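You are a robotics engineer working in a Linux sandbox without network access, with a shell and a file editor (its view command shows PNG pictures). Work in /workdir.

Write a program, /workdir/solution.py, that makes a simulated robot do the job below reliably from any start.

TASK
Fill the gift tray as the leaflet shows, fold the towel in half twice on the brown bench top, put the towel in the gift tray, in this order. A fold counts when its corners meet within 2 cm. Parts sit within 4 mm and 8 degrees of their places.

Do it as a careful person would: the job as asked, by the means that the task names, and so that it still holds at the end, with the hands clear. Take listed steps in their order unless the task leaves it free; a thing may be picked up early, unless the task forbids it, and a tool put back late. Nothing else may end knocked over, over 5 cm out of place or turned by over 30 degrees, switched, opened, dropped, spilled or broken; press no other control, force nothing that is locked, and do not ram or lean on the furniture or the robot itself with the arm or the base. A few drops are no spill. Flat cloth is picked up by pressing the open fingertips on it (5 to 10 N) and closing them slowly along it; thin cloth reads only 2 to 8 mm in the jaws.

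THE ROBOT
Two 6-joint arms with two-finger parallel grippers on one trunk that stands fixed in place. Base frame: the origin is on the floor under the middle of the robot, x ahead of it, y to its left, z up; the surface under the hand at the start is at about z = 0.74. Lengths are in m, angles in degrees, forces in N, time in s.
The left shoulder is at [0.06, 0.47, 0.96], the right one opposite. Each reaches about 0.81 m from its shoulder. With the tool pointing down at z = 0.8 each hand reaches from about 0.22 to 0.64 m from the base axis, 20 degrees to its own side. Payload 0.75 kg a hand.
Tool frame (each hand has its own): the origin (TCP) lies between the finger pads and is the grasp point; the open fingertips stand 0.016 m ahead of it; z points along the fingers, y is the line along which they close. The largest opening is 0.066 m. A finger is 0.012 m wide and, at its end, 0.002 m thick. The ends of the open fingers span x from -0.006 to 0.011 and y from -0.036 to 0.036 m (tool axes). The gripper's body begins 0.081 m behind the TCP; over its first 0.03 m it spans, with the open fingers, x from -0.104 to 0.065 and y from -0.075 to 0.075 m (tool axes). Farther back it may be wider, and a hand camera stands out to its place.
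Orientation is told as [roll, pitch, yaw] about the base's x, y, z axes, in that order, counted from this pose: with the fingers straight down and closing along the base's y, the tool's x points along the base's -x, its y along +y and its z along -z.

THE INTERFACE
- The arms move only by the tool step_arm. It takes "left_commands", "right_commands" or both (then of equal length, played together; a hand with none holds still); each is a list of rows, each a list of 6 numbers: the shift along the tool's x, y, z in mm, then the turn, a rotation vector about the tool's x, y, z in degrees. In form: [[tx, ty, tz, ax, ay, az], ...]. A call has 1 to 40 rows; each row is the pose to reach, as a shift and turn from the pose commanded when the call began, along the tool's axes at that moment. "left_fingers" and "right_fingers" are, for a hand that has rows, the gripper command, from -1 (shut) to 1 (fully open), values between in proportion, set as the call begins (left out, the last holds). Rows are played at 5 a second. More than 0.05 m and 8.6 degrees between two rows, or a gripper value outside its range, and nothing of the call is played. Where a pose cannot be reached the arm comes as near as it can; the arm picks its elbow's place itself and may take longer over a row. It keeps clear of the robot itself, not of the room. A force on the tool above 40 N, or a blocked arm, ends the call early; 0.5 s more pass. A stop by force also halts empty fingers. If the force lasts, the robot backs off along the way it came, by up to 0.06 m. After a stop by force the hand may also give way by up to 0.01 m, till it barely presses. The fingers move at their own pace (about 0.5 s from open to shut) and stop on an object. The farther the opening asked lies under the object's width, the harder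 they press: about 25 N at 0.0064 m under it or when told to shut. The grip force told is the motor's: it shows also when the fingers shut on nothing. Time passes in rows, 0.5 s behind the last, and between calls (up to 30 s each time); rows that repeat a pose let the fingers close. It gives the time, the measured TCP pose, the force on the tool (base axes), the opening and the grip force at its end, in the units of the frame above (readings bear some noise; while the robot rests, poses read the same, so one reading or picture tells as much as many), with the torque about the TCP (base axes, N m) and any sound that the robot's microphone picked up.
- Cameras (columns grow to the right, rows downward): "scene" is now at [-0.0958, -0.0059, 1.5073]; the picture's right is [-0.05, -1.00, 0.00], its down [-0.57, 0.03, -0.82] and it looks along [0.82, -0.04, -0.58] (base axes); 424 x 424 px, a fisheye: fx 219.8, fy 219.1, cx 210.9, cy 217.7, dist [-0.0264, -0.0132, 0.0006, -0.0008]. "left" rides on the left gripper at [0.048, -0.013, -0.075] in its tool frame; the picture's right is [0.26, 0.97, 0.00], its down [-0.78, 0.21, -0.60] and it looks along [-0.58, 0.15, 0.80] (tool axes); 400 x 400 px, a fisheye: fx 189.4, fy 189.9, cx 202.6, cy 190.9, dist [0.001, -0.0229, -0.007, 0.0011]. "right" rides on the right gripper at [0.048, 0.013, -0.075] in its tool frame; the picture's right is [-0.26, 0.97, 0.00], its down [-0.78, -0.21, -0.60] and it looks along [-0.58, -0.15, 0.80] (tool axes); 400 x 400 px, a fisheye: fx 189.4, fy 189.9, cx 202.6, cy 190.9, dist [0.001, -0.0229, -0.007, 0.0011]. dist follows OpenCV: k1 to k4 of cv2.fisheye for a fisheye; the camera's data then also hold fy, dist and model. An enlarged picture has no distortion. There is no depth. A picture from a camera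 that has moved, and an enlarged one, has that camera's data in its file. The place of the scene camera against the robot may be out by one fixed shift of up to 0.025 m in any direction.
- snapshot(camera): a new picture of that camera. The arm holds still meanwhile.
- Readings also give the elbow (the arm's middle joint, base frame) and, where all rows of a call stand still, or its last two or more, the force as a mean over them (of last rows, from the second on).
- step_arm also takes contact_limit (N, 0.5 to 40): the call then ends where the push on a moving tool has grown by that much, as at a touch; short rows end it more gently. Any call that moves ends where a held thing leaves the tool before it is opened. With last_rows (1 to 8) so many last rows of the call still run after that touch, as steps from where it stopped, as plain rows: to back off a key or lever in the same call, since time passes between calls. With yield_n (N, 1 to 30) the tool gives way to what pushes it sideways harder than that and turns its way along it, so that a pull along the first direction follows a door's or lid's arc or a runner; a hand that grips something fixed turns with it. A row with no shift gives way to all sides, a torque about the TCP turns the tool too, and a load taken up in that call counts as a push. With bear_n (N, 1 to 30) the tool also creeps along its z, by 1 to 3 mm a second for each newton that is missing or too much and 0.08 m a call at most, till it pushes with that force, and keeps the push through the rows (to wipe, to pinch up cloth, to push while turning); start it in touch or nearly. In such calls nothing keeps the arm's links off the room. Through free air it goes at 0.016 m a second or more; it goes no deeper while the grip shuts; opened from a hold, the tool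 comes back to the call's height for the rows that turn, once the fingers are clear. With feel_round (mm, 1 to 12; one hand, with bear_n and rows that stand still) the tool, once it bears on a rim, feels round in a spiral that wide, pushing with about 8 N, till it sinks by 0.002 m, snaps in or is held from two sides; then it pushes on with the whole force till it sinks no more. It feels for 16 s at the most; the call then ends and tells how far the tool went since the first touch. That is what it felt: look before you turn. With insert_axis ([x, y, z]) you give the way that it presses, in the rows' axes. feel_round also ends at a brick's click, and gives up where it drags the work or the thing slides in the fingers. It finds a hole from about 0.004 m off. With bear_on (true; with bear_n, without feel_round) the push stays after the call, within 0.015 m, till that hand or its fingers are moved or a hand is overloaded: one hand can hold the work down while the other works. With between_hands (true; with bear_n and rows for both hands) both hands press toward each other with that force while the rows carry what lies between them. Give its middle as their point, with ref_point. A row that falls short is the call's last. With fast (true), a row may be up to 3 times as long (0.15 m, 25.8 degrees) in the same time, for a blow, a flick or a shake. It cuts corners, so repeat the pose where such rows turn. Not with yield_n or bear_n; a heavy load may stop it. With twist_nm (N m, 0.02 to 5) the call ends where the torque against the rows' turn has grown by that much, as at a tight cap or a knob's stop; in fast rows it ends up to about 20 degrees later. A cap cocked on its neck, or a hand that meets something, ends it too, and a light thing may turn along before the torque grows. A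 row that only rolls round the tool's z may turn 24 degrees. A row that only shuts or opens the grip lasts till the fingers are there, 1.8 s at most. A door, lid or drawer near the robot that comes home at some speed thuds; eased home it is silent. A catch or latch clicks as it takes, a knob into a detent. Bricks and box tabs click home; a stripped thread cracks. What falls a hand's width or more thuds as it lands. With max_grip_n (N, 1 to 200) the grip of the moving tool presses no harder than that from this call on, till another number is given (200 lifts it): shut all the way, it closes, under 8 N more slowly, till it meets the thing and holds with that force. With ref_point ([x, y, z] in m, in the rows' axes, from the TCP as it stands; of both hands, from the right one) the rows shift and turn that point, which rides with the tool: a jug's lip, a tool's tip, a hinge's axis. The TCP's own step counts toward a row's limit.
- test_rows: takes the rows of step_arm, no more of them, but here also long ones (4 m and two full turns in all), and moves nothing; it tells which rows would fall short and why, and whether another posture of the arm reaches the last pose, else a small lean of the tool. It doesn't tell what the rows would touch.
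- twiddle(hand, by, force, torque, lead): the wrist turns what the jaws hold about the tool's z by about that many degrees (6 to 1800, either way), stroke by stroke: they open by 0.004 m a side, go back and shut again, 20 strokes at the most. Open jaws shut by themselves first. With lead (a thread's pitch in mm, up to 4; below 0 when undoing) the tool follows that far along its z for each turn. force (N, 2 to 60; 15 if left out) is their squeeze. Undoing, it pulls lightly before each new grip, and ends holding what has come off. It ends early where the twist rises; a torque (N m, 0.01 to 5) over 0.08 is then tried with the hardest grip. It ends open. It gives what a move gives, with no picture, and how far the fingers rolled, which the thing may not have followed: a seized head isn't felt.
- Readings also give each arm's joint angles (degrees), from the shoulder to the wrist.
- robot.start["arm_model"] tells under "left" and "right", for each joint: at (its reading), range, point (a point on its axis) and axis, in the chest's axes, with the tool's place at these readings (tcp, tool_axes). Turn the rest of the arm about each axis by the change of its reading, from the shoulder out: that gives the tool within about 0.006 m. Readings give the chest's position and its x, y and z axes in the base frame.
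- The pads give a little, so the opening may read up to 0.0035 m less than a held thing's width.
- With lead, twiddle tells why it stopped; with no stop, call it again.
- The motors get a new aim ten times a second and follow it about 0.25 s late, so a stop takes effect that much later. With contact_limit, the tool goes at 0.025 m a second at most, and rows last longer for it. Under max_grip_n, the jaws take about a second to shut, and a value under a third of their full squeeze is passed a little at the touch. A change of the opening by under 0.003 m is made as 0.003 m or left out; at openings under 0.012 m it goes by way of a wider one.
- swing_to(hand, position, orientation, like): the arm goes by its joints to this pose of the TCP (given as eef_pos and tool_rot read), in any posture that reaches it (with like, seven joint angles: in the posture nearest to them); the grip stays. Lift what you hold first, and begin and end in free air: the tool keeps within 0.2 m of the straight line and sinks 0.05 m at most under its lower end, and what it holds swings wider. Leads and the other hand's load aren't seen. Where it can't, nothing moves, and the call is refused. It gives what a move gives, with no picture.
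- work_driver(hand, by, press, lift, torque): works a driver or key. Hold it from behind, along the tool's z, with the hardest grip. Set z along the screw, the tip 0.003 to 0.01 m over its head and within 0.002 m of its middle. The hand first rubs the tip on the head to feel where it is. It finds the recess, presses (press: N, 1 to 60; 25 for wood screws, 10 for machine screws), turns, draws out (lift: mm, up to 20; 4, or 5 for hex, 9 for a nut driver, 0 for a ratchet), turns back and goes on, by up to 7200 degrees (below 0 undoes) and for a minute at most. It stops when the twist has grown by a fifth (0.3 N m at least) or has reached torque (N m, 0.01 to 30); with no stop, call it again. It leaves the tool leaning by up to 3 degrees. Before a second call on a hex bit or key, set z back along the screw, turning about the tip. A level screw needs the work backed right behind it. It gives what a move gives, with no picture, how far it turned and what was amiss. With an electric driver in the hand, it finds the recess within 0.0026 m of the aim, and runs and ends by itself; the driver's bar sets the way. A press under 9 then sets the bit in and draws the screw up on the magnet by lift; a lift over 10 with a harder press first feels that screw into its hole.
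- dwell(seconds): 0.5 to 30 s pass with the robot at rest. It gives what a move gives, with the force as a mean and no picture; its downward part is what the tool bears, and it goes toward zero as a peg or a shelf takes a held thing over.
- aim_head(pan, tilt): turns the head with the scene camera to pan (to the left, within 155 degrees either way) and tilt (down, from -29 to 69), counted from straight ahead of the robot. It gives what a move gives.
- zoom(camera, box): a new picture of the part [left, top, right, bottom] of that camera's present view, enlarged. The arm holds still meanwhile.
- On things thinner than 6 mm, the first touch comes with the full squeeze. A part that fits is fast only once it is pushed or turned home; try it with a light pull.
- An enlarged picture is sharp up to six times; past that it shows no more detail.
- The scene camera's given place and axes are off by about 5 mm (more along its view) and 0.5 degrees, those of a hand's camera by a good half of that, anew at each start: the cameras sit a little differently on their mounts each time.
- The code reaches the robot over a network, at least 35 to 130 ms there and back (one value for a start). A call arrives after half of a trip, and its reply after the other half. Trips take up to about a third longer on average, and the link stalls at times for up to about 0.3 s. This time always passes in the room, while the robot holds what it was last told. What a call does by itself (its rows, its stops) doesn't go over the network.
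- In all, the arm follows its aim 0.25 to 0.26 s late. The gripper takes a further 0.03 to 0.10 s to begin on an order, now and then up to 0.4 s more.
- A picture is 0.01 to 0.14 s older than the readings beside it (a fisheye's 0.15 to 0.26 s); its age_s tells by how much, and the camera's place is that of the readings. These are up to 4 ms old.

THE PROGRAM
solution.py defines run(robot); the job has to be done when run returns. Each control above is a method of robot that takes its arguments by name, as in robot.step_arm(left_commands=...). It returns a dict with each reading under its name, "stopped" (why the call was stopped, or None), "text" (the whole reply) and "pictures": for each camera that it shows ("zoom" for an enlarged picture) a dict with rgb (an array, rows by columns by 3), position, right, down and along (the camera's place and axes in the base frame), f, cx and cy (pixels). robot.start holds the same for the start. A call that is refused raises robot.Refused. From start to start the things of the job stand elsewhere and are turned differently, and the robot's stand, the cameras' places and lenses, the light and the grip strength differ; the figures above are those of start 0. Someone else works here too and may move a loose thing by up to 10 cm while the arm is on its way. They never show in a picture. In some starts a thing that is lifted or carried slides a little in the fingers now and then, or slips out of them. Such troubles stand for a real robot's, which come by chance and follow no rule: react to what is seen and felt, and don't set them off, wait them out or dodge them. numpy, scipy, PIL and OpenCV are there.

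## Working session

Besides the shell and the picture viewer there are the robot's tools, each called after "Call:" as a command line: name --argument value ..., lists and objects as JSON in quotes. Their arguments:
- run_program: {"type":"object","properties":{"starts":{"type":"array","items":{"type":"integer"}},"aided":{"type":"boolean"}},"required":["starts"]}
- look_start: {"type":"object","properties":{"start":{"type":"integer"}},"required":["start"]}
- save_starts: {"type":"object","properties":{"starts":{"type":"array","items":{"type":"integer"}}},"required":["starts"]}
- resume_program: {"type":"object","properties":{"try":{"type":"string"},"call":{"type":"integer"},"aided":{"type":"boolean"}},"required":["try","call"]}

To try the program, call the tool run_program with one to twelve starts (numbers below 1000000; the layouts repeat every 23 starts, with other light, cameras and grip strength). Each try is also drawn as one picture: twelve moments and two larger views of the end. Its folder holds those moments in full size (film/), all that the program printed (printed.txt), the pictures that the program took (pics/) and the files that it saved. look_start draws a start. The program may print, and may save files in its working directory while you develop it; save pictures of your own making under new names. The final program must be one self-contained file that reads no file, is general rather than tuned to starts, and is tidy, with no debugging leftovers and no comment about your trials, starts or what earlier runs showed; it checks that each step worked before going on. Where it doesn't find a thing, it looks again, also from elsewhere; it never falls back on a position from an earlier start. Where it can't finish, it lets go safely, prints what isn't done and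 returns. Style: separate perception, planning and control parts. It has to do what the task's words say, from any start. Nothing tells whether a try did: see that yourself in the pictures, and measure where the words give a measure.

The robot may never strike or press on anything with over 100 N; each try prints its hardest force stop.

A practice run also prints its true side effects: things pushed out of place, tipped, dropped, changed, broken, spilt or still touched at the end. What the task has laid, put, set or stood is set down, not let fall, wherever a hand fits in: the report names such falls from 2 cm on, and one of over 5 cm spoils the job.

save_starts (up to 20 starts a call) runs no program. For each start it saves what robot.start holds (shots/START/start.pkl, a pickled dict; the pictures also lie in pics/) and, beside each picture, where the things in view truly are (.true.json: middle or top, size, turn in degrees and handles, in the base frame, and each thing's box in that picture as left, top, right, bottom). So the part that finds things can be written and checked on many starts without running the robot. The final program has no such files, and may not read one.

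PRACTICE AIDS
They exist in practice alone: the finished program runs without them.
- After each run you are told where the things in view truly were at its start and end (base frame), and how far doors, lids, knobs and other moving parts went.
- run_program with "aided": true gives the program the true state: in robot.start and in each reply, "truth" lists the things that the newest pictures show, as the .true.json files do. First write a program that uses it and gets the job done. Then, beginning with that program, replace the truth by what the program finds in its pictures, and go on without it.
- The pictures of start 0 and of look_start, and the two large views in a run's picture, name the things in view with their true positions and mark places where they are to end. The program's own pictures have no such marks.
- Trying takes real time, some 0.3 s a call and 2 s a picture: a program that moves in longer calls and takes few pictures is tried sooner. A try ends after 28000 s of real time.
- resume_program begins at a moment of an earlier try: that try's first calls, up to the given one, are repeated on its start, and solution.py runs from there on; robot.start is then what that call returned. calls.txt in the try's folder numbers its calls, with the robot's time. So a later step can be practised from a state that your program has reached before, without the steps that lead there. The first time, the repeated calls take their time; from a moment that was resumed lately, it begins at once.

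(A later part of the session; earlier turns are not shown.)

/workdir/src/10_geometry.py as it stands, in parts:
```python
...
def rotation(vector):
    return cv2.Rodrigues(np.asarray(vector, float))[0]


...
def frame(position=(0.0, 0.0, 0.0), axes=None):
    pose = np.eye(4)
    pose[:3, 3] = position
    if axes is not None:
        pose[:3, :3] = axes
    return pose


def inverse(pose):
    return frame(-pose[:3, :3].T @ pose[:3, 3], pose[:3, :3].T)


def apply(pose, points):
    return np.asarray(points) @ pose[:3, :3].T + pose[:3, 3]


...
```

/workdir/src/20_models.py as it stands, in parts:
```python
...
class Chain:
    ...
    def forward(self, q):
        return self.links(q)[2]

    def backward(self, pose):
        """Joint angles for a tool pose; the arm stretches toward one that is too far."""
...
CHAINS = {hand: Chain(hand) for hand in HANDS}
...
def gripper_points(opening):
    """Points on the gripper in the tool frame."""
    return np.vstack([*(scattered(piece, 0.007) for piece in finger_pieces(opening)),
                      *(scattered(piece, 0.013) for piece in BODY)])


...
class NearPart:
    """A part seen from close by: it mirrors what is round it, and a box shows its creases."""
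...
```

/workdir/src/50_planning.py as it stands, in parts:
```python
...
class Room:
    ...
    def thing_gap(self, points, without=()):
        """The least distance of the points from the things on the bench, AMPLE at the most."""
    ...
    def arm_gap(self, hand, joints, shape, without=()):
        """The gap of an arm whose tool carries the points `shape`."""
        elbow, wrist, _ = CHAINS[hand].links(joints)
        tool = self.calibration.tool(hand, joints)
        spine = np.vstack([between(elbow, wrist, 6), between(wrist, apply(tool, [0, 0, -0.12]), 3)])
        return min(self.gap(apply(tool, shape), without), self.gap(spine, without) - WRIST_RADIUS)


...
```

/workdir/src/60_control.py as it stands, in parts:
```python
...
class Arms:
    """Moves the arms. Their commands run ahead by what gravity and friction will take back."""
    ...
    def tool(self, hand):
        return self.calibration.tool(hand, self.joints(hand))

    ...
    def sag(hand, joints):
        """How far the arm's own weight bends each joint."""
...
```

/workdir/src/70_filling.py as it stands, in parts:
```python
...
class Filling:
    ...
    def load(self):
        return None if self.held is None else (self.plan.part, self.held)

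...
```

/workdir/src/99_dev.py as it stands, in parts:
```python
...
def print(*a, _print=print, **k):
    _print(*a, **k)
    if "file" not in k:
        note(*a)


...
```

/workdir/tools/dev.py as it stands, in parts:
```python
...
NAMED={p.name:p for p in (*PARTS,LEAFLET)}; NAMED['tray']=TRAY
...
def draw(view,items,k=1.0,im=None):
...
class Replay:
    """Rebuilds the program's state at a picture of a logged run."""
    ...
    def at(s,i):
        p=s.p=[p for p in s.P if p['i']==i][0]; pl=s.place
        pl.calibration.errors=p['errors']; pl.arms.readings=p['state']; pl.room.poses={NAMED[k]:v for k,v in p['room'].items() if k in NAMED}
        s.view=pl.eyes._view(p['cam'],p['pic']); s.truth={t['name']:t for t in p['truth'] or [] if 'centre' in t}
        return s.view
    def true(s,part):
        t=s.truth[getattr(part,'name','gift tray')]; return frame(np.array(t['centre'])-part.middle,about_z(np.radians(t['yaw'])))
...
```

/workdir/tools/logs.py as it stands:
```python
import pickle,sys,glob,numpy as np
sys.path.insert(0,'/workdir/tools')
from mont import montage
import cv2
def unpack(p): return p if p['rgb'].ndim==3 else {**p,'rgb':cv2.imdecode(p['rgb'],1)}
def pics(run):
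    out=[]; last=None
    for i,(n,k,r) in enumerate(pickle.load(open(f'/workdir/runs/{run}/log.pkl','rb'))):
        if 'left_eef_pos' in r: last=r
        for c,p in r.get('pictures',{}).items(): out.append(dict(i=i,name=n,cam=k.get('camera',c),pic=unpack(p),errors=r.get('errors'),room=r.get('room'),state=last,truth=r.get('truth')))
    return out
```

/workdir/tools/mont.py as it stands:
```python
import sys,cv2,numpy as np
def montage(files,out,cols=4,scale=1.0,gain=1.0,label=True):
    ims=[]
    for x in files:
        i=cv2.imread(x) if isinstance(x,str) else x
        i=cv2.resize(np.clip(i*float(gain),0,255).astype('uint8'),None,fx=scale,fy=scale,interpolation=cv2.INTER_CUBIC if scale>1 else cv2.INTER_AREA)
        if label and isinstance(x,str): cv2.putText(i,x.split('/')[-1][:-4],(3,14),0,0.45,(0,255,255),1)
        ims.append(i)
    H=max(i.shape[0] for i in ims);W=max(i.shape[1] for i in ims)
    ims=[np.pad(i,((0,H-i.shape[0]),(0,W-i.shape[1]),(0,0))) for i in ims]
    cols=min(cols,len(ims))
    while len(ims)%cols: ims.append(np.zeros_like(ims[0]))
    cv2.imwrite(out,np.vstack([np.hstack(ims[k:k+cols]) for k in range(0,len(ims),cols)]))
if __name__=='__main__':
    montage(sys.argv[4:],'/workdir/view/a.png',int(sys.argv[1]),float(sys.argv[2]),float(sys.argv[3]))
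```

View /workdir/view/a.png

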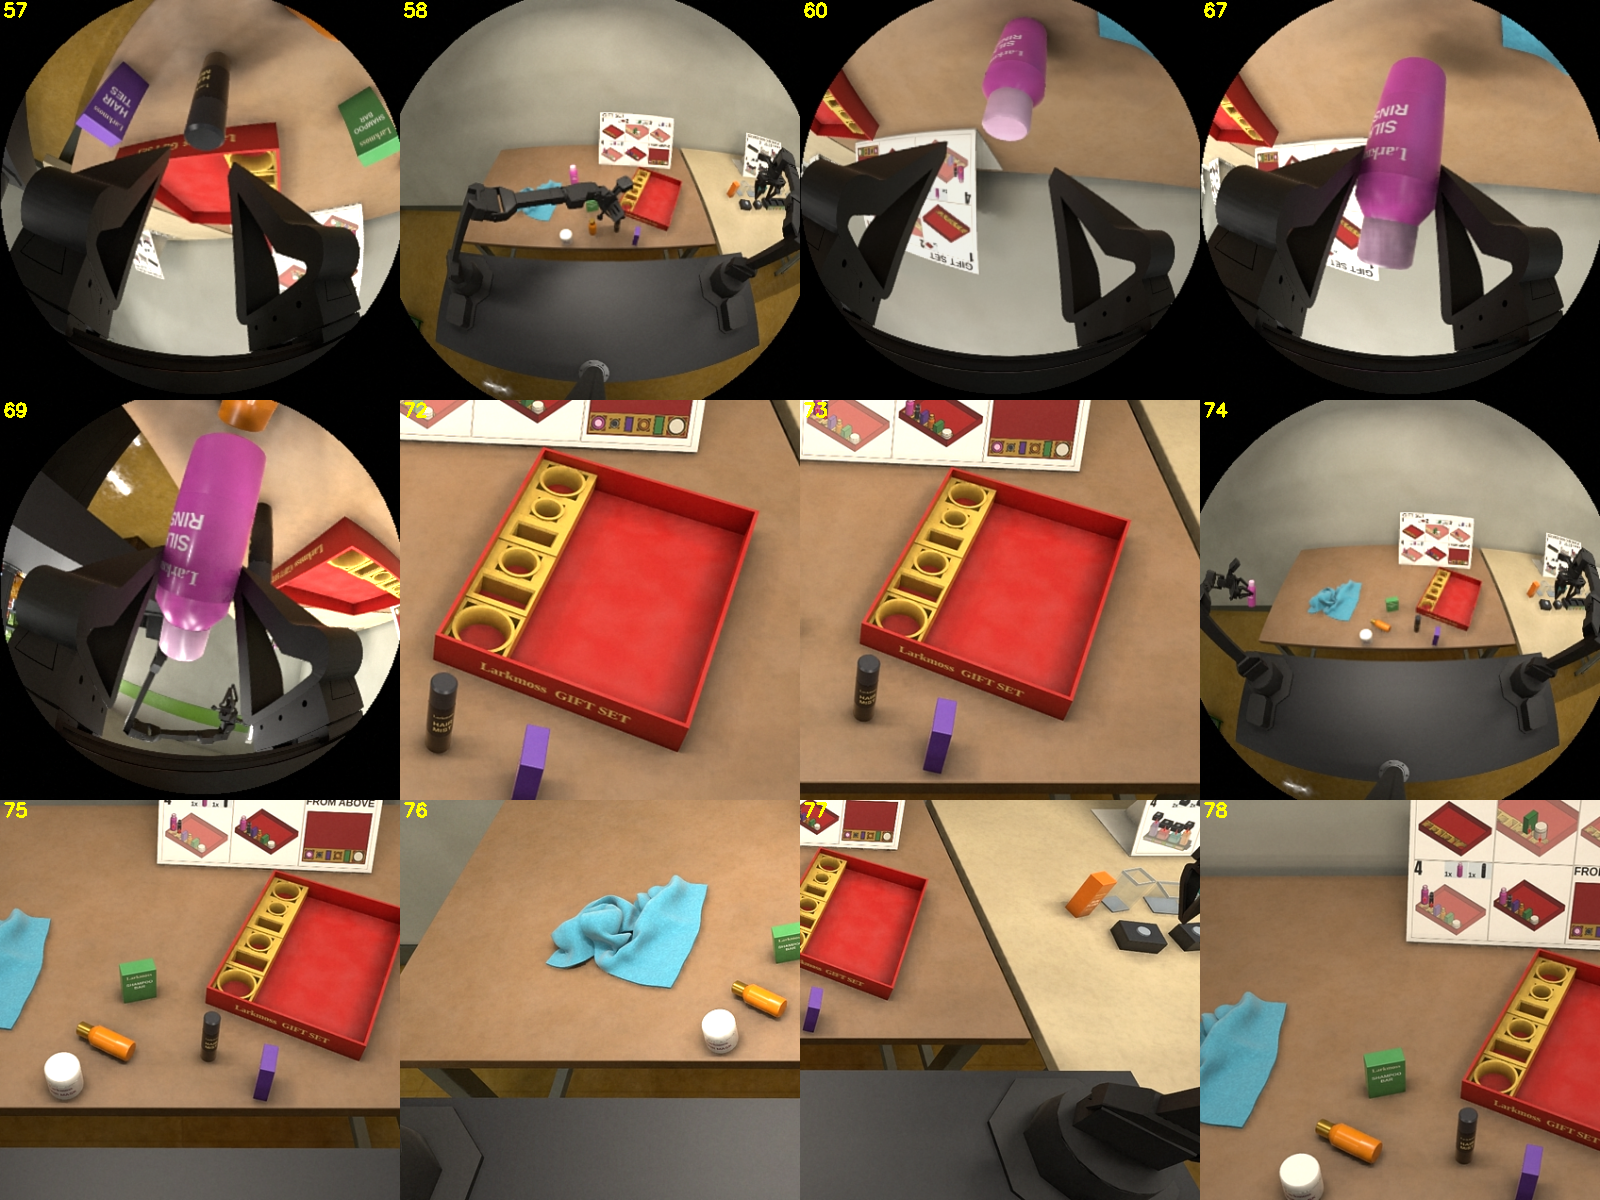

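```bash
cd /workdir && cat tools/dev.py | head -50; sed -n '/^class Room/,/^def hover_height/p' src/50_planning.py
```

```text
import glob,sys,pickle,time,json
sys.path.insert(0,'/workdir/tools')
exec(''.join(open(f).read() for f in sorted(glob.glob('/workdir/src/*.py'))))
del print
def note(*a): print("    ",*[round(float(x),4) if isinstance(x,(float,np.floating)) else x for x in a])
from logs import pics
from mont import montage
np.set_printoptions(precision=1,suppress=True,linewidth=170)
NAMED={p.name:p for p in (*PARTS,LEAFLET)}; NAMED['tray']=TRAY
def true_pose(truth,name):
    for t in truth:
        if t['name']==name and 'centre' in t: return frame(t['centre'][:2]+[t['foot_top_z'][0]],about_z(np.radians(t['yaw'])))
def show(view,k=1.0,gain=110):
    im=np.clip(view.rgb[...,::-1]*gain*(0.5+0.5*view.open[...,None]),0,255).astype(np.uint8); return cv2.resize(im,None,fx=k,fy=k,interpolation=cv2.INTER_CUBIC)
def dot(im,u,k,col,r=14):
    if np.all(np.abs(u)<3000): cv2.circle(im,tuple((((np.asarray(u)+.5)*k-.5)*16).astype(int)),r,col,-1,cv2.LINE_AA,4)
def draw(view,items,k=1.0,im=None):
    if im is None: im=show(view,k)
    for model,pose in items:
        e=model.edges(apply(inverse(pose),view.eye)); sc=min(2,np.sqrt(view.focal[0]/190))
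        for u in view.project(apply(pose,e.points)): dot(im,u,k,(255,0,255))
        P,px,n,_=match_edges(view,model,pose,2.5*sc); u=view.project(apply(pose,P)) if len(P) else []
        for a,b,c in zip(u,px,n):
            dot(im,a,k,(0,255,0) if abs((a-b)@c)<.9*sc else (255,255,0))
    return im
class Replay:
    """Rebuilds the program's state at a picture of a logged run."""
    def __init__(s,run):
        s.P=pics(run); s.start={**s.P[0]['state'],'pictures':{p['cam']:p['pic'] for p in s.P if p['i']<=3*('base' in s.P[0]['state'])}}; s.Refused=Exception; s.place=Workplace(s)
        s.bal={}
        base=s.P[0]['state'].get('base')
        if base:
            s.place.calibration.mounts=base['mounts']; s.bal=dict(base['balances']); s.place.eyes.balances=dict(s.bal); return
        for p in s.P[3:]:
            if p['name']=='snapshot' and p['cam'] not in s.bal: s.at(p['i']); s.bal[p['cam']]=s.place.eyes.balances[p['cam']]=s.view.balance
    def at(s,i):
        p=s.p=[p for p in s.P if p['i']==i][0]; pl=s.place
        pl.calibration.errors=p['errors']; pl.arms.readings=p['state']; pl.room.poses={NAMED[k]:v for k,v in p['room'].items() if k in NAMED}
        s.view=pl.eyes._view(p['cam'],p['pic']); s.truth={t['name']:t for t in p['truth'] or [] if 'centre' in t}
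        return s.view
    def true(s,part):
        t=s.truth[getattr(part,'name','gift tray')]; return frame(np.array(t['centre'])-part.middle,about_z(np.radians(t['yaw'])))
def plan_image(view,z=0.744,k=0.001,box=(0.15,0.75,-0.2,0.6)):
    xs=np.arange(box[1],box[0],-k); ys=np.arange(box[3],box[2],-k)
    g=np.stack(np.broadcast_arrays(xs[:,None],ys,z),-1)
    return sample(show(view),view.project(g)), lambda p: np.array([(box[3]-p[1])/k,(box[1]-p[0])/k])
class Shot:
    def __init__(s,k):
        s.start=pickle.load(open(f'/workdir/shots/{k}/start.pkl','rb')); s.Refused=Exception; s.place=Workplace(s)
        s.view=s.place.eyes._view('scene',s.start['pictures']['scene'])
class Room:
    """What stands on the bench, and how far an arm stays from it."""

    def __init__(self, calibration):
        self.calibration = calibration
        self.poses, self.seated, self.bench_edge = {}, [], 0.2

    def put_tray(self, pose):
        """Puts the tray, with the parts that sit in it, at a pose."""
        self.poses.update({TRAY: pose, **{part: pose @ TRAY.seat(part) for part in self.seated}})

    def seat(self, part):
        self.seated.append(part)
        self.put_tray(self.poses[TRAY])

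    def changed(self, poses):
        """This room with some things moved, or gone where their pose is None."""
        room = copy.copy(self)
        room.poses = {thing: pose for thing, pose in {**self.poses, **poses}.items()
                      if pose is not None}
        return room

    def gap(self, points, without=()):
        """The least distance from the things, the bench, the robot's stand and the next table."""
        x, y, z = points.T
        return min(self.thing_gap(points, without), z.min() - BENCH_Z,
                   np.maximum(x - 0.17, z - 0.80).min(), np.maximum(y + 0.72, z - 0.95).min())

    def thing_gap(self, points, without=()):
        """The least distance of the points from the things on the bench, AMPLE at the most."""
        gap = AMPLE
        for thing, pose in self.poses.items():
            if thing in without:
                continue
            low, high = apply(pose, thing.bounds).min(0), apply(pose, thing.bounds).max(0)
            near = points[np.all((points > low - AMPLE) & (points < high + AMPLE), axis=1)]
            if len(near):
                gap = min(gap, thing.distance(apply(inverse(pose), near)).min())
        return float(gap)

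    def reach(self, hand, tool):
        """How far the joints stay from their limits at this tool pose, in radians."""
        return CHAINS[hand].margin(self.calibration.joints(hand, tool))

    def arm_gap(self, hand, joints, shape, without=()):
        """The gap of an arm whose tool carries the points `shape`."""
        elbow, wrist, _ = CHAINS[hand].links(joints)
        tool = self.calibration.tool(hand, joints)
        spine = np.vstack([between(elbow, wrist, 6), between(wrist, apply(tool, [0, 0, -0.12]), 3)])
        return min(self.gap(apply(tool, shape), without), self.gap(spine, without) - WRIST_RADIUS)


def eased(count):
    """Shares of a way for `count` rows that start and end gently."""
    share = np.arange(1, count + 1) / count
    return share - 0.6 * np.sin(2 * np.pi * share) / (2 * np.pi)


def joint_line(hand, start, end, step=ROW_STEP):
    """Rows of joint angles that sweep from one posture to another."""
    poses = [CHAINS[hand].forward(start + share * (end - start)) for share in np.linspace(0, 1, 9)]
    moves = np.array([difference(b, a) for a, b in itertools.pairwise(poses)])
    count = 8 * 1.6 * max(np.linalg.norm(moves[:, :3], axis=1).max() / (1.4 * step),
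                          np.linalg.norm(moves[:, 3:], axis=1).max() / ROW_TURN)
    return [start + share * (end - start) for share in eased(max(1, int(np.ceil(count))))]


def pose_line(start, end, step=ROW_STEP):
    """Tool poses along the straight line from one to another."""
    change = difference(end, start)
    count = 1.6 * max(np.linalg.norm(change[:3]) / (1.4 * step), np.linalg.norm(change[3:]) / ROW_TURN)
    return [nudged(start, share * change) for share in eased(max(1, int(np.ceil(count))))]


def plan_travel(room, hand, start, end, shape, without=()):
    """Rows of joint angles from one posture to another that keep clear of things, or None."""
    chain = CHAINS[hand]

    def raised(joints, lift, pull):
        pose = chain.forward(joints)
        inward = unit((chain.shoulder - pose[:3, 3]) * [1.0, 1.0, 0.0])
        return chain.limited(chain.backward(shifted(pose, lift * UP + pull * inward)))

    def gap(joints):
        return room.arm_gap(hand, joints, shape, without)

    level = max(chain.forward(start)[2, 3], chain.forward(end)[2, 3])
    ends = gap(start), gap(end)
    best, best_lack = None, 0.008
    for lift, pull in ((None, 0.0), (0.0, 0.0), (0.04, 0.0), (0.08, 0.0), (0.08, 0.06),
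                       (0.13, 0.03), (0.13, 0.12), (0.2, 0.1)):
        vias = [] if lift is None else [
            raised(joints, level + lift - chain.forward(joints)[2, 3], pull)
            for joints in (start, end)]
        rows = [row for a, b in itertools.pairwise([start, *vias, end])
                for row in joint_line(hand, a, b)]
        tips = np.array([chain.forward(row)[:3, 3] for row in rows])
        wanted = np.min([np.full(len(rows), 0.03)] + [
            least - 0.001 + 0.15 * np.linalg.norm(tips - chain.forward(joints)[:3, 3], axis=1)
            for least, joints in zip(ends, (start, end))], axis=0)
        lack = max(need - gap(row) for need, row in zip(wanted, rows))
        if lack <= 0:
            return rows
        if lack < best_lack:
            best, best_lack = rows, lack
    return best


def plan_tray_views(room, hand, tray):
    """Tool poses, as different as may be, from which a hand's camera sees the tray."""
    middle = apply(tray, TRAY.middle)
    toward = bearing(middle - CHAINS[hand].shoulder)
    mount = room.calibration.mount(hand)
    sight = unit([-0.35, 0.08 * SIDE[hand], 0.93])
    wishes = ((0, 0, 0), (0, 5, 85), (0, 5, -85), (40, 30, -30), (-40, 30, 30), (0, 35, 0))
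    if hand == "left":
        wishes = ((0, 30, 0), (0, 45, 60), (0, 45, -60), (-25, 20, 10))
    poses = []
    for swing, tilt, spin in np.radians(wishes):
        for distance, lean in itertools.product((0.27, 0.32, 0.38, 0.45, 0.53), (0.0, 0.2, 0.4)):
            axes = tool_axes(toward + swing, tilt + lean, spin)
            pose = frame(middle - axes @ (distance * sight + mount[:3, 3]), axes)
            joints = room.calibration.joints(hand, pose)
            if room.reach(hand, pose) > 0.1 and room.arm_gap(
                    hand, joints, gripper_points(FULL_OPENING)) > 0.039:
                poses.append(pose)
                break
    return poses


@dataclass
class Transfer:
    """One way to carry a part. `grip` is the tool's pose in its frame as the jaws close."""
    part: Part
    hand: str
    grip: np.ndarray
    goal: np.ndarray
    cost: float
    final: bool = False


# The jaws' play on each side and the least gap from other things, when taking and when releasing.
TAKING, RELEASING = (0.010, 0.006), (0.0035, 0.003)
RELEASE_HEIGHT = 0.002


def squared(part, grip):
    """The grip once the closing jaws have turned a box to face them."""
    skew = 0.0 if part.round else wrap(bearing(grip[:3, 1]), np.pi / 2)
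    return frame(axes=about_z(-skew)) @ grip


def gripped(part, grip):
    """The part's pose in the tool's frame once the jaws have shut at this grip."""
    held = inverse(squared(part, grip))
    return shifted(held, [0.0, -apply(held, grip[2, 3] * UP)[1], 0.0])


def grip_width(part, grip):
    between_jaws = part.cloud[part.cloud[:, 2] > grip[2, 3] - 0.018]
    return float(np.ptp(between_jaws @ grip[:3, 1]))


def open_for(part, grip, play):
    return round(min(FULL_OPENING, grip_width(part, grip) + 2 * play), 3)


def hover_height(part, pose, tool):
```

```bash
cd /workdir && sed -n '/^def hover_height/,$p' src/50_planning.py; cat > /tmp/a.py <<'EOF'
exec(open('/workdir/tools/dev.py').read())
L=pickle.load(open('/workdir/runs/078_start13/log.pkl','rb'))
R=Replay('078_start13'); R.at(67); pl=R.place
for i in (67,69):
    for t in L[i][2]['truth']:
        if 'bottle' in t['name']: print(i,t['name'],t['centre'],t.get('tilt'))
cmd=L[67][2]['command']['left']; O=CHAINS['left'].forward(cmd)
part=NAMED['conditioner bottle']; oil=NAMED['hair oil bottle']
held=inverse(pl.arms.tool('left'))@R.true(part)
for r in L[68][1]['left_commands']:
    T=O@frame(np.array(r[:3])/1000,rotation(np.radians(r[3:]))); j=CHAINS['left'].backward(T); j=j+Arms.sag('left',j); tool=pl.calibration.tool('left',j)
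    P=tool@held
    print((P[:3,3]*1000).round(),'tilt',round(np.degrees(np.arccos(P[2,2]))),'gap load',round(1000*pl.room.thing_gap(apply(P,part.cloud),[part])),'hand',round(1000*pl.room.arm_gap('left',j,gripper_points(0.04),[part])))
print(L[68][2]['text'][:300])
EOF
python3 /tmp/a.py
```

```text
def hover_height(part, pose, tool):
    """How far over a grasp the fingertips are well above the part."""
    return max(0.04, apply(pose, part.cloud)[:, 2].max() + 0.035 - tool[2, 3])


def grasp_cost(room, hand, part, pose, grip, purpose):
    """The cost of lowering the hand to this grip on the part at `pose`; inf if it cannot."""
    play, least_gap = purpose
    tool = pose @ grip
    column = [shifted(tool, share * hover_height(part, pose, tool) * UP) for share in (0, 0.5, 1)]
    postures = [room.calibration.joints(hand, each) for each in column[::2]]
    reach = min(map(CHAINS[hand].margin, postures))
    if reach < np.radians(3.0):
        return np.inf
    shape = gripper_points(open_for(part, grip, play))
    if part.distance(apply(grip, shape)).min() < 0.002:
        return np.inf
    gap = AMPLE
    for each in column:
        gap = min(gap, room.gap(apply(each, shape), [part]))
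        if gap < least_gap:
            return np.inf
    return (0.2 * (2 * least_gap / min(gap, 0.02)) ** 2 + 0.5 * ramp(reach, 0.35, 0.05)
            + 0.05 * postures[0][5] ** 2 + 0.1 * postures[0][3] ** 2)


def plan_transfer(room, hand, part, goals, tilts, skews=(0,)):
    """The cheapest way for a hand to take the part and stand it at one of the goals, or None."""
    pose = room.poses[part]
    yaws = np.radians(np.arange(0, 360, 15) if part.round else
                      np.add.outer([0, 90, 180, 270], skews).ravel())
    best = None
    for tilt, height in itertools.product(np.radians(tilts), part.grips):
        cost = 1.5 * tilt ** 2 + 0.25 * (height > part.grips[0])
        if best is not None and cost + 0.1 > best.cost:
            continue
        grips = [frame(height * UP, tool_axes(yaw, tilt)) @ frame(-GRIP_POINT) for yaw in yaws]
        takes = [(grasp_cost(room, hand, part, pose, grip, TAKING)
                  + 12 * max(0.0, grip_width(part, grip) - 2 * part.half.min())
                  + 4 * np.linalg.norm(difference(squared(part, grip), grip)[3:]), grip)
                 for grip in grips if grip_width(part, grip) < FULL_OPENING - 0.01]
        takes = sorted((take for take in takes if take[0] < np.inf), key=lambda take: take[0])
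        for take_cost, grip in takes[:1 if part.round else 4]:
            for goal, turn in itertools.product(goals, yaws if part.round else (0.0, np.pi)):
                goal = goal @ frame(axes=about_z(turn))
                total = cost + take_cost + grasp_cost(
                    room, hand, part, shifted(goal, RELEASE_HEIGHT * UP), squared(part, grip),
                    RELEASING)
                if total < (np.inf if best is None else best.cost):
                    best = Transfer(part, hand, grip, goal, total)
    return best


def plan_insertion(room, part):
    """A transfer by the right hand straight into the part's pocket, or None."""
    seat = room.poses[TRAY] @ TRAY.seat(part)
    plan = plan_transfer(room, "right", part, [seat], (0, 10, -10, 20, -20, 30, 40))
    return plan and dataclasses.replace(plan, final=True)


def plan_relay(room, part, spots):
    """A transfer by either hand to a free spot from where the part is easy to insert, or None."""
    start = room.poses[part][:3, 3]
    post = np.array([0.03, 0.06, 0.09])[:, None] * UP
    crowding = np.array([AMPLE - room.thing_gap(spot + post, [part]) for spot in spots])
    spans = {hand: np.linalg.norm((spots - CHAINS[hand].shoulder)[:, :2], axis=1) for hand in HANDS}
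    ways = np.linalg.norm(spots - start, axis=1)
    turns = np.radians([0] if part.round else [0, 30, 60, 90, 120, 150])
    plans = []
    for hand in HANDS:
        drawback = (12 * crowding + 0.5 * ways + 10.0 * (ways < 0.08)
                    + 8 * np.maximum(spans["right"] - 0.5, 0) + 4 * np.maximum(spans[hand] - 0.55, 0))
        for _ in range(min(4, len(spots))):
            spot = spots[np.argmin(drawback)]
            drawback[np.linalg.norm(spots - spot, axis=1) < 0.06] += 100.0
            first = plan_transfer(room, hand, part, [frame(spot, about_z(turn)) for turn in turns],
                                  (0, 15, -15, 30, 40, 50, 60, 75, 90), (0, 12, -12, 24, -24))
            if first is None:
                continue
            second = plan_insertion(room.changed({part: first.goal}), part)
            if second:
                plans.append(dataclasses.replace(first, cost=first.cost + second.cost))
                break
    return min(plans, key=lambda plan: plan.cost, default=None)


def plan_delivery(room, plan, spots):
    """A new goal for a part in the hand: its pocket if that was meant, else a free spot; or None."""
    part, hand, grip = plan.part, plan.hand, squared(plan.part, plan.grip)
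    yaws = np.radians(np.arange(0, 360, 15))
    seat = room.poses[TRAY] @ TRAY.seat(part)
    goals = [(seat @ frame(axes=about_z(yaw)), True) for yaw in yaws[::1 if part.round else 12]
             if plan.final]
    spans = np.linalg.norm((spots - CHAINS["right"].shoulder)[:, :2], axis=1)
    goals += [(frame(spot, about_z(yaw)), False)
              for spot in spots[np.argsort(np.abs(spans - 0.45))[:200:8]] for yaw in yaws[::3]]
    plans = [Transfer(part, hand, grip, goal, 5.0 * (not final) + grasp_cost(
        room, hand, part, shifted(goal, RELEASE_HEIGHT * UP), grip, RELEASING), final)
        for goal, final in goals]
    return min((plan for plan in plans if plan.cost < np.inf), key=lambda plan: plan.cost,
               default=None)


def plan_next(room, waiting, spots):
    """The next transfer. Parts that will be hard to reach in their turn are moved closer first."""
    seats = {part: room.poses[TRAY] @ TRAY.seat(part) for part in waiting}
    later = {part: room.changed({other: seats[other] for other in waiting[:index]})
             for index, part in enumerate(waiting)}
    direct = {part: plan_insertion(later[part], part) for part in waiting}
    awkward = [part for part in waiting if direct[part] is None or direct[part].cost > 3.0]
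    for part in awkward:
        relay = plan_relay(room, part, spots)
        if relay and (direct[part] is None or relay.cost < direct[part].cost - 0.5):
            return relay
    for part in awkward:
        if direct[part] or part is not waiting[0] and plan_relay(later[part], part, spots):
            continue
        others = sorted((other for other in waiting if other is not part), key=lambda other:
                        np.linalg.norm((room.poses[other] - room.poses[part])[:3, 3]))
        for blockers in (*itertools.combinations(others[:4], 1), *itertools.combinations(others[:4], 2)):
            if plan_relay(room.changed(dict.fromkeys(blockers)), part, spots):
                for blocker in blockers:
                    if relay := plan_relay(room, blocker, spots):
                        return relay
    return direct[waiting[0]]
67 hair oil bottle [0.356, 0.015, 0.785] 0
67 hair mist bottle [0.366, -0.087, 0.789] 0
67 conditioner bottle [0.656, 0.115, 0.858] 1
69 hair oil bottle [0.386, 0.068, 0.756] 90
69 hair mist bottle [0.366, -0.087, 0.789] 0
69 conditioner bottle [0.344, -0.001, 0.843] 28
[661. 110. 833.] tilt 2 gap load 85 hand 40
[660. 111. 859.] tilt 2 gap load 85 hand 40
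[658. 111. 885.] tilt 1 gap load 85 hand 40
[657. 112. 897.] tilt 1 gap load 85 hand 40
[648. 110. 890.] tilt 0 gap load 85 hand 40
[642. 107. 888.] tilt 1 gap load 85 hand 40
[635. 103. 886.] tilt 2 gap load 85 hand 40
[625.  99. 884.] tilt 2 gap load 85 hand 40
[614.  94. 882.] tilt 4 gap load 85 hand 40
[600.  88. 879.] tilt 5 gap load 85 hand 40
[583.  81. 876.] tilt 6 gap load 85 hand 40
[565.  73. 874.] tilt 7 gap load 85 hand 40
[544.  65. 872.] tilt 8 gap load 73 hand 40
[522.  56. 871.] tilt 9 gap load 62 hand 40
[499.  48. 870.] tilt 9 gap load 58 hand 40
[476.  40. 871.] tilt 9 gap load 58 hand 40
[453.  32. 872.] tilt 8 gap load 60 hand 40
[432.  25. 873.] tilt 7 gap load 65 hand 40
[412.  19. 875.] tilt 6 gap load 53 hand 40
[395.  14. 877.] tilt 5 gap load 48 hand 40
[380.   9. 879.] tilt 4 gap load 48 hand 40
[368.   6. 881.] tilt 2 gap load 50 hand 40
[358.   3. 883.] tilt 1 gap load 52 hand 40
[349.   1. 885.] tilt 1 gap load 54 hand 40
[343.  -1. 886.] tilt 0 gap load 55 hand 40
[336.  -3. 887.] tilt 1 gap load 56 hand 40
[337.  -3. 859.] tilt 1 gap load 27 hand 40
[338.  -4. 824.] tilt 1 gap load -2 hand 40
[337.  -3. 789.] tilt 1 gap load -9 hand 27
[337.  -1. 774.] tilt 1 gap load -10 hand 16
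[337.  -1. 774.] tilt 1 gap load -10 hand 16
[337.  -1. 774.] tilt 1 gap load -10 hand 16
[337.  -1. 774.] tilt 1 gap load -10 hand 16
time_s: 160.8
left_eef_pos: [0.3422, 0.0006, 0.8562]
left_tool_rot: [-1.7, -37.7, -118.3]
left_force: [1.5, -0.4, 4.3]
left_mean force: [1.83, -1.23, 3.02]
left_torque: [0.05, 0.22, -0.14]
left_width: 0.0388
left_grasp_force: 33.0
left_joint angles: [46.6, 39.5, 0.0, 78.2, 43.3, 59.2, -94.3]
left_el
```

```bash
cd /workdir && grep -vE "sink|calib|sight|find tray|found" runs/078_start9/notes.txt | grep -B12 -A6 -m1 "Setback" | cut -c1-150; grep -E "\] tray " runs/078_start22/notes.txt | cut -c1-100;  grep -vE "sink|calib|sight|find tray" runs/078_start1/notes.txt | grep -B5 -A3 -m2 "Setback" | cut -c1-150; grep -vE "sink|calib|sight|find tray" runs/078_start6/notes.txt | grep -B4 -A3 -m2 "Setback" | cut -c1-150
```

```text
[155 290s]    true in seat hair mist bottle [0.1 0.8 0. ]  tilt 0
[158 294s] seated hair mist bottle 50 80 [ 0.1  0.3  1.5  0.4  5.2 -0.3]
[158 294s]    true in seat hair mist bottle [0.1 0.8 0. ]  tilt 0
[159 294s] PLAN conditioner bottle right True 1.4566 40.0
[161 299s] follow conditioner bottle 141 146 [-2.3 -0.6  0.6  2.  -2.7  0. ]
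[161 299s]    truth-est conditioner bottle [ 0.8  2.1 -0.6]  tilt 0
[166 308s] width 0.0259 0.026
[168 310s] held conditioner bottle [(139, 147), (139, 147), (130, 148), (116, 151)] [-1.1  0.3  0.6 -5.6  0.6  0.   0.4]
[168 310s]    truth-est conditioner bottle [ 0.6  1.8 -0.1]  tilt 1
[170 315s] held conditioner bottle [(131, 146), (131, 146), (130, 147), (112, 151)] [-0.  -0.1  0.   0.  -0.  -0.   0.1]
[170 315s]    truth-est conditioner bottle [-1.   1.8  0.3]  tilt 1
[170 315s] tray 39 39 [ 0.2 -0.7  0.1 -0.2 -0.1  3.9]
[170 315s] Setback: the gift tray is not where it was.
[177 328s] held conditioner bottle [(131, 147), (131, 147), (131, 147), (131, 147)] [ 0.  -0.2 -0.   1.3  0.3 -0.   0.3]
[177 328s]    truth-est conditioner bottle [-1.   1.6 -0.6]  tilt 1
[177 328s] tray 35 36 [-0.5 -0.5  0.1 -0.2 -0.1  5.1]
[177 328s] Setback: the gift tray is not where it was.
[184 341s] held conditioner bottle [(128, 146), (128, 146), (128, 146), (128, 146)] [ 0.  -0.3 -0.   2.   0.5 -0.   0.3]
[184 341s]    truth-est conditioner bottle [-0.4  1.8 -0.6]  tilt 1
[89 196s] tray 430 451 [-1.1 -0.2  0.2 -0.6  1.1  1.9]
[92 200s] tray 376 394 [-0.2 -0.1  0.4 -0.6  1.   0.1]
[114 236s] tray 78 82 [-0.5 -0.5 -0.3  0.   0.2 -1.2]
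[117 240s] tray 30 30 [-0.1  0.2 -0.1 -0.   0.  -0.7]
[128 268s] tray 74 78 [-1.5 -0.5 -0.1 -0.   0.   0.5]
[131 272s] tray 42 43 [-0.5 -0.2 -0.  -0.  -0.  -1.9]
[152 308s] tray 313 320 [ 1.1  0.6  0.5 -0.2  0.8  3.6]
[155 312s] tray 248 257 [ 0.3  0.3  0.5 -0.2  1.   0.1]
[176 346s] tray 186 197 [0.6 0.1 0.3 0.6 0.1 3.5]
[179 350s] tray 152 155 [-0.5 -0.   0.4  0.8  0.4 -2.3]
[199 382s] tray 232 241 [ 0.7  0.1  0.1  0.2 -0.3 -1. ]
[202 387s] tray 187 189 [-0.1 -0.1  0.2  0.2 -0.  -0. ]
[224 423s] tray 175 175 [-0.1  0.3  0.6 -0.  -0.5  1. ]
[227 426s] tray 153 158 [-0.1  0.2  0.7 -0.3 -1.1  0.2]
[99 229s]    true in seat hair mist bottle [300.1 -43.2  -4. ]  tilt 0
[102 233s] follow hair mist bottle 103 124 [ 3.   1.1  0.4 -2.1 -4.5  0. ]
[102 233s]    truth-est hair mist bottle [ 0.  -2.1  0. ]  tilt 0
[103 233s] PLAN conditioner bottle left False 2.6386 40.0
[106 252s] follow conditioner bottle 32 170 [ 5.3 -5.6  4.8  0.8  1.6 -0. ]
[106 252s] Setback: the conditioner bottle is not where it was.
[112 261s] found hair mask jar 126 127 [366.4 117.1]
[112 261s] found hair tie box 139 142 [339.9 -61.3]
[112 261s] found hair oil bottle 127 128 [346.4  33.7]
[112 261s] found conditioner bottle 176 176 [607.2  66.8]
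[112 261s] found shampoo bar box 74 119 [433.   20.6]
[114 261s] found hair mist bottle 134 134 [ 546.4 -478.8]
[115 261s] PLAN conditioner bottle left False 2.6388 40.0
[117 276s] follow conditioner bottle 52 172 [ 19.4 -15.6   1.4   0.6   3.4  -0. ]
[117 276s] Setback: the conditioner bottle is not where it was.
[123 285s] found hair mask jar 124 127 [366.4 117.1]
[123 285s] found hair tie box 139 142 [339.9 -61.3]
[123 285s] found hair oil bottle 126 128 [346.4  33.7]
[57 130s] seated shampoo bar box 64 98 [ -1.4   0.1   0.5  -8.4   9.  -47.2]
[57 130s]    true in seat shampoo bar box [-0.2  0.4  0. ] -1.0 tilt 0
[58 130s] PLAN hair mask jar right True 0.5188 10.0
[60 138s] follow hair mask jar 2 126 [ 3.6 -1.4  0.9  0.2  0.3 -0. ]
[60 138s] Setback: the hair mask jar is not where it was.
[66 150s] found hair mask jar 126 126 [452.7   6.2]
[66 150s] found hair tie box 136 142 [514.3 -34.7]
[66 150s] found hair oil bottle 134 134 [ 461.  -151.5]
```

```bash
cd /workdir && grep -E "follow cond|PLAN cond" runs/078_start1/notes.txt | cut -c1-120; grep -vE "sink|calib|sight|find tray|towel" runs/078_start1/notes.txt | grep -A26 -m1 "SHAPE" | cut -c1-190; cat > /tmp/a.py <<'EOF'
exec(open('/workdir/tools/dev.py').read())
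L=pickle.load(open('/workdir/runs/078_start1/log.pkl','rb'))
for i in (104,105,116):
    print(i,L[i][0],len(L[i][1].get('left_commands',[])),L[i][2]['time_s'],L[i][2]['left_joint angles'],L[i][2]['text'][-200:].replace('\n','|'))
R=Replay('078_start1'); ims=[]
for i in (106,117):
    v=R.at(i); part=NAMED['conditioner bottle']; ims.append(draw(v,[(NearPart(part),R.true(part))],1.5)); print(R.p['pic'].get('age_s'))
cv2.imwrite('/workdir/view/a.png',np.hstack(ims))
EOF
python3 /tmp/a.py
```

```text
[103 233s] PLAN conditioner bottle left False 2.6386 40.0
[106 252s] follow conditioner bottle 32 170 [ 5.3 -5.6  4.8  0.8  1.6 -0. ]
[115 261s] PLAN conditioner bottle left False 2.6388 40.0
[117 276s] follow conditioner bottle 52 172 [ 19.4 -15.6   1.4   0.6   3.4  -0. ]
[126 285s] PLAN conditioner bottle left False 2.6387 40.0
[128 299s] follow conditioner bottle 32 170 [ 5.8 -5.9  5.4  0.8  1.8 -0. ]
[137 309s] PLAN conditioner bottle left False 2.639 40.0
[140 323s] follow conditioner bottle 155 169 [ 5.2 -4.   0.2 -0.3 -1.5 -0. ]
[159 356s] follow conditioner bottle 124 172 [-0.9 -1.1 -0.4 -1.5 -4.6 -0. ]
[283 586s] PLAN conditioner bottle right True 1.0032 30.0
[285 592s] follow conditioner bottle 159 168 [-0.1 -0.5 -0.4 -0.3 -3.1  0. ]
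[310 637s] SHAPE 0 0.0478 (array([394.1, 495.3, 397.4, 227.1, 653.6, 292.2, 654.7, 463.4]), array([268.2, 264.3, 171.2, 262.6]), 4)
[310 637s] hems [(array([415.4, 234.5]), array([655.8, 298.2]), 0.249, 105), (array([415.4, 234.5]), array([579. , 272.2]), 0.168, 103)]
[312 644s] corner left [415.4 234.5] 60 [(array([419.6, 234.8]), 58, 3), (array([577.6, 493.9]), 216, 32)]
[316 652s]   pressed left 0.3584 [-0.5  0.8 -3. ] tilt 3.989 reach 30.3247
[317 655s]   pinched left 0.0036
[320 664s]   at [(17, 0.0024, [237, 41, 20])]
[321 673s] Setback: the arm did not get there.
[322 675s]   at [(9, 0.0024, [237, 39, 30])]
[324 678s] Setback: the arm did not get there.
[325 679s] Setback: the arm did not get there.
[326 680s] Setback: the arm did not get there.
[327 681s] Setback: the arm did not get there.
[328 682s] Setback: the arm did not get there.
[329 683s] Setback: the arm did not get there.
[329 683s] Traceback (most recent call last): | line 2933, in run | line 2784, in run | line 2736, in run | line 2294, in persist | <run_path>.Defeat: the arm did not get there
[329 683s] real 794.1339 cpu 47.1544
104 step_arm 0 242.8 [-33.1, -17.0, 0.0, 106.9, 1.4, 95.9, -30.3]  1.2631]|right joints allow a turn about the tool's z of: [210.0, -130.0]|chest position: [0.0, -0.0, 0.96]|chest axes: [[1.0, 0.0, 0.0], [0.0, 1.0, 0.0], [0.0, 0.0, 1.0]]|head pan, tilt: [-0.1, 50.1]
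105 step_arm 40 251.5 [36.7, 49.3, 0.0, 50.2, -6.6, 46.4, 13.5] 1, 1.263]|left joints allow a turn about the tool's z of: [190.0, -160.0]|chest position: [0.0, -0.0, 0.96]|chest axes: [[1.0, 0.0, 0.0], [0.0, 1.0, 0.0], [0.0, 0.0, 1.0]]|head pan, tilt: [-0.1, 50.1]
116 step_arm 40 275.5 [36.8, 48.8, 0.0, 51.4, -6.7, 46.2, 13.4] , 1.2629]|left joints allow a turn about the tool's z of: [190.0, -160.0]|chest position: [0.0, -0.0, 0.96]|chest axes: [[1.0, 0.0, 0.0], [0.0, 1.0, 0.0], [0.0, 0.0, 1.0]]|head pan, tilt: [-0.1, 50.1]
0.237
0.225
```

View /workdir/view/a.png

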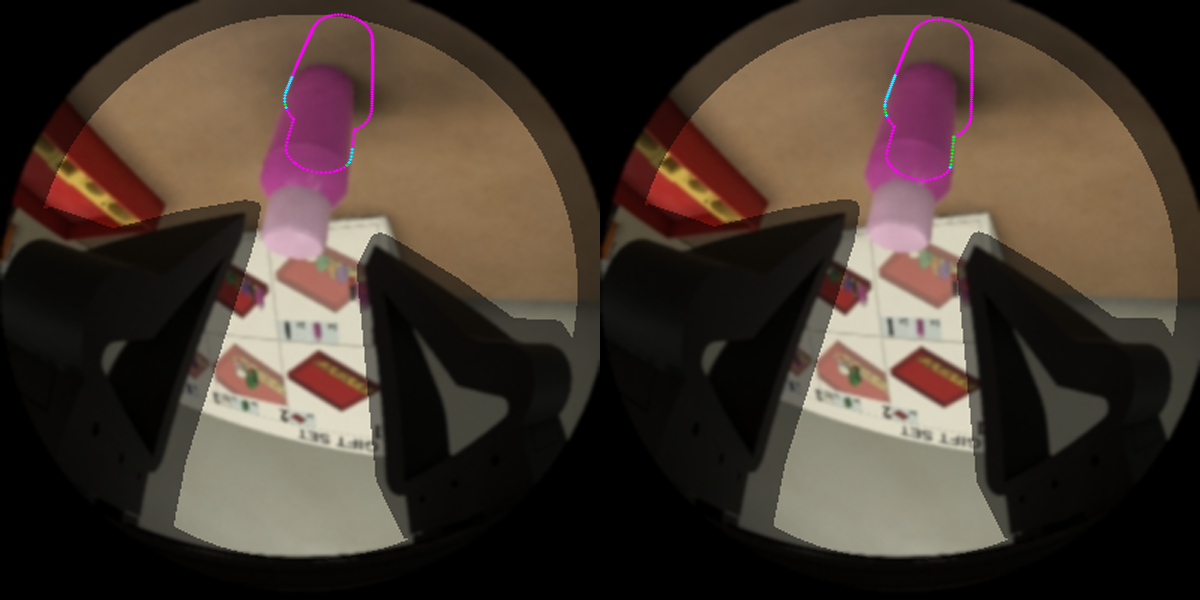

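```bash
cd /workdir && cat > /tmp/a.py <<'EOF'
exec(open('/workdir/tools/dev.py').read())
L=pickle.load(open('/workdir/runs/078_start1/log.pkl','rb'))
for i in (105,138,139):
    print(i,np.array(L[i][1]['left_commands'])[-7:], L[i][2]['left_eef_pos'],L[i][2]['left_tool_rot'])
for i in (106,117,140): print(L[i][2]['pictures']['left']['position'],L[i][2]['pictures']['left']['along'])
for i in (320,321,322,323,324,325):
    print(i,L[i][0],{k:(len(v) if isinstance(v,list) else v) for k,v in L[i][1].items()},L[i][2]['right_joint angles'],L[i][2]['right_eef_pos'],[l[:200] for l in L[i][2]['text'].split('\n') if 'reach' in l])
EOF
python3 /tmp/a.py; sed -n '/^class Chain/,/^CHAINS/p' src/20_models.py
```

```text
105 [[-300.9 -514.8  104.5    1.4  -27.4   29.7]
 [-316.2 -523.4  132.9    3.3  -31.7   29.4]
 [-325.8 -529.1  160.9    5.4  -35.9   29.3]
 [-328.3 -530.7  173.1    6.5  -37.7   29.3]
 [-328.3 -530.7  173.1    6.5  -37.7   29.3]
 [-328.3 -530.7  173.1    6.5  -37.7   29.3]
 [-328.3 -530.7  173.1    6.5  -37.7   29.3]] [0.6107, 0.081, 0.8962] [-1.4, -34.5, -25.7]
138 [[-298.3 -513.3  100.3    1.2  -26.8   29.7]
 [-309.8 -519.8  119.7    2.4  -29.8   29.5]
 [-321.2 -526.3  145.5    4.2  -33.6   29.3]
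 [-326.6 -529.7  164.5    5.7  -36.4   29.3]
 [-328.2 -530.8  173.2    6.5  -37.7   29.3]
 [-328.2 -530.8  173.2    6.5  -37.7   29.3]
 [-328.2 -530.8  173.2    6.5  -37.7   29.3]] [0.6096, 0.0796, 0.8967] [-1.5, -34.6, -25.8]
139 [[0. 0. 0. 0. 0. 0.]] [0.6101, 0.0794, 0.898] [-1.5, -34.8, -25.9]
[0.5 0.1 0.9] [ 0.9 -0.3 -0.3]
[0.5 0.1 0.9] [ 0.9 -0.3 -0.3]
[0.5 0.1 0.9] [ 0.9 -0.3 -0.3]
320 step_arm {'left_commands': 34} [-34.4, -18.9, 0.0, 109.4, -2.8, 87.3, -39.5] [0.2747, -0.629, 1.0609] []
321 step_arm {'right_fingers': 0.3939393939393938, 'right_commands': 40} [52.9, 38.3, 0.0, 68.0, -14.4, 50.3, 33.0] [0.4537, -0.0138, 0.8964] ['right hand out of reach, approached as far as the arm can: row 38 (row 38: the arm would meet the other arm; short by 0.011 m and 1.0 degrees)']
322 step_arm {'left_commands': 8} [52.9, 38.3, 0.0, 67.9, -14.4, 50.3, 33.0] [0.4539, -0.0135, 0.8965] []
323 step_arm {'left_fingers': 0.21212121212121215, 'left_commands': 3} [52.9, 38.3, 0.0, 67.9, -14.4, 50.3, 33.0] [0.454, -0.0134, 0.8966] []
324 step_arm {'left_commands': 14} [52.9, 38.3, 0.0, 67.8, -14.4, 50.3, 33.0] [0.454, -0.0129, 0.8964] ['left hand out of reach, approached as far as the arm can: row 6 (row 6: the arm would meet the other arm; short by 0.01 m and 0.0 degrees)']
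325 step_arm {'left_commands': 9} [52.9, 38.4, 0.0, 67.8, -14.4, 50.3, 33.0] [0.4541, -0.0128, 0.8964] ['left hand out of reach, approached as far as the arm can: row 1 (row 1: the arm would meet the other arm; short by 0.024 m and 2.0 degrees)']
class Chain:
    """Kinematics of one arm: waist, shoulder, elbow and a spherical wrist (radians)."""

    UPPER, FORE, HAND = 0.3059, 0.3, 0.1997
    UPPER_RISE = np.arctan2(0.3, 0.06)
    MOUNT = np.array([[0.0, 0.0, 1.0], [0.0, 1.0, 0.0], [-1.0, 0.0, 0.0]])
    LIMITS = np.radians([[-170, 170], [-100, 67], [22, 160], [-120, 120], [10, 122], [-168, 168]])

    def __init__(self, hand):
        self.sign = -SIDE[hand]
        self.shoulder = np.array([0.06, 0.47 * SIDE[hand], 0.96])

    def links(self, q):
        """Elbow, wrist and tool pose at these joint angles."""
        waist = about_z(self.sign * q[0])
        elbow = self.shoulder + self.UPPER * (waist @ about_y(q[1] - self.UPPER_RISE))[:, 0]
        axes = waist @ about_y(q[1] + q[2] - np.pi / 2)
        wrist = elbow + self.FORE * axes[:, 0]
        axes = axes @ about_x(self.sign * q[3]) @ about_y(q[4]) @ about_x(self.sign * q[5])
        return elbow, wrist, frame(wrist + self.HAND * axes[:, 0], axes @ self.MOUNT)

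    def forward(self, q):
        return self.links(q)[2]

    def backward(self, pose):
        """Joint angles for a tool pose; the arm stretches toward one that is too far."""
        wrist = pose[:3, 3] - self.HAND * pose[:3, 2] - self.shoulder
        span = np.clip(np.linalg.norm(wrist), 0.05, self.UPPER + self.FORE - 1e-6)
        azimuth, rise = bearing(wrist), np.arctan2(wrist[2], np.hypot(wrist[0], wrist[1]))
        excess = self.UPPER ** 2 - self.FORE ** 2
        upper = rise + np.arccos(min(1.0, (span ** 2 + excess) / (2 * self.UPPER * span)))
        fore = rise - np.arccos(min(1.0, (span ** 2 - excess) / (2 * self.FORE * span)))
        turn = (about_z(azimuth) @ about_y(-fore)).T @ pose[:3, :3] @ self.MOUNT.T
        return np.array([self.sign * azimuth, self.UPPER_RISE - upper,
                         np.pi / 2 - self.UPPER_RISE + upper - fore,
                         self.sign * np.arctan2(turn[1, 0], -turn[2, 0]),
                         np.arccos(np.clip(turn[0, 0], -1.0, 1.0)),
                         self.sign * np.arctan2(turn[0, 1], turn[0, 2])])

    def margin(self, q):
        """How far the joints stay from their limits; below 0 the posture is out of reach."""
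        return float(min((q - self.LIMITS[:, 0]).min(), (self.LIMITS[:, 1] - q).min()))

    def limited(self, q):
        return np.clip(q, self.LIMITS[:, 0] + 0.05, self.LIMITS[:, 1] - 0.05)


CHAINS = {hand: Chain(hand) for hand in HANDS}
```

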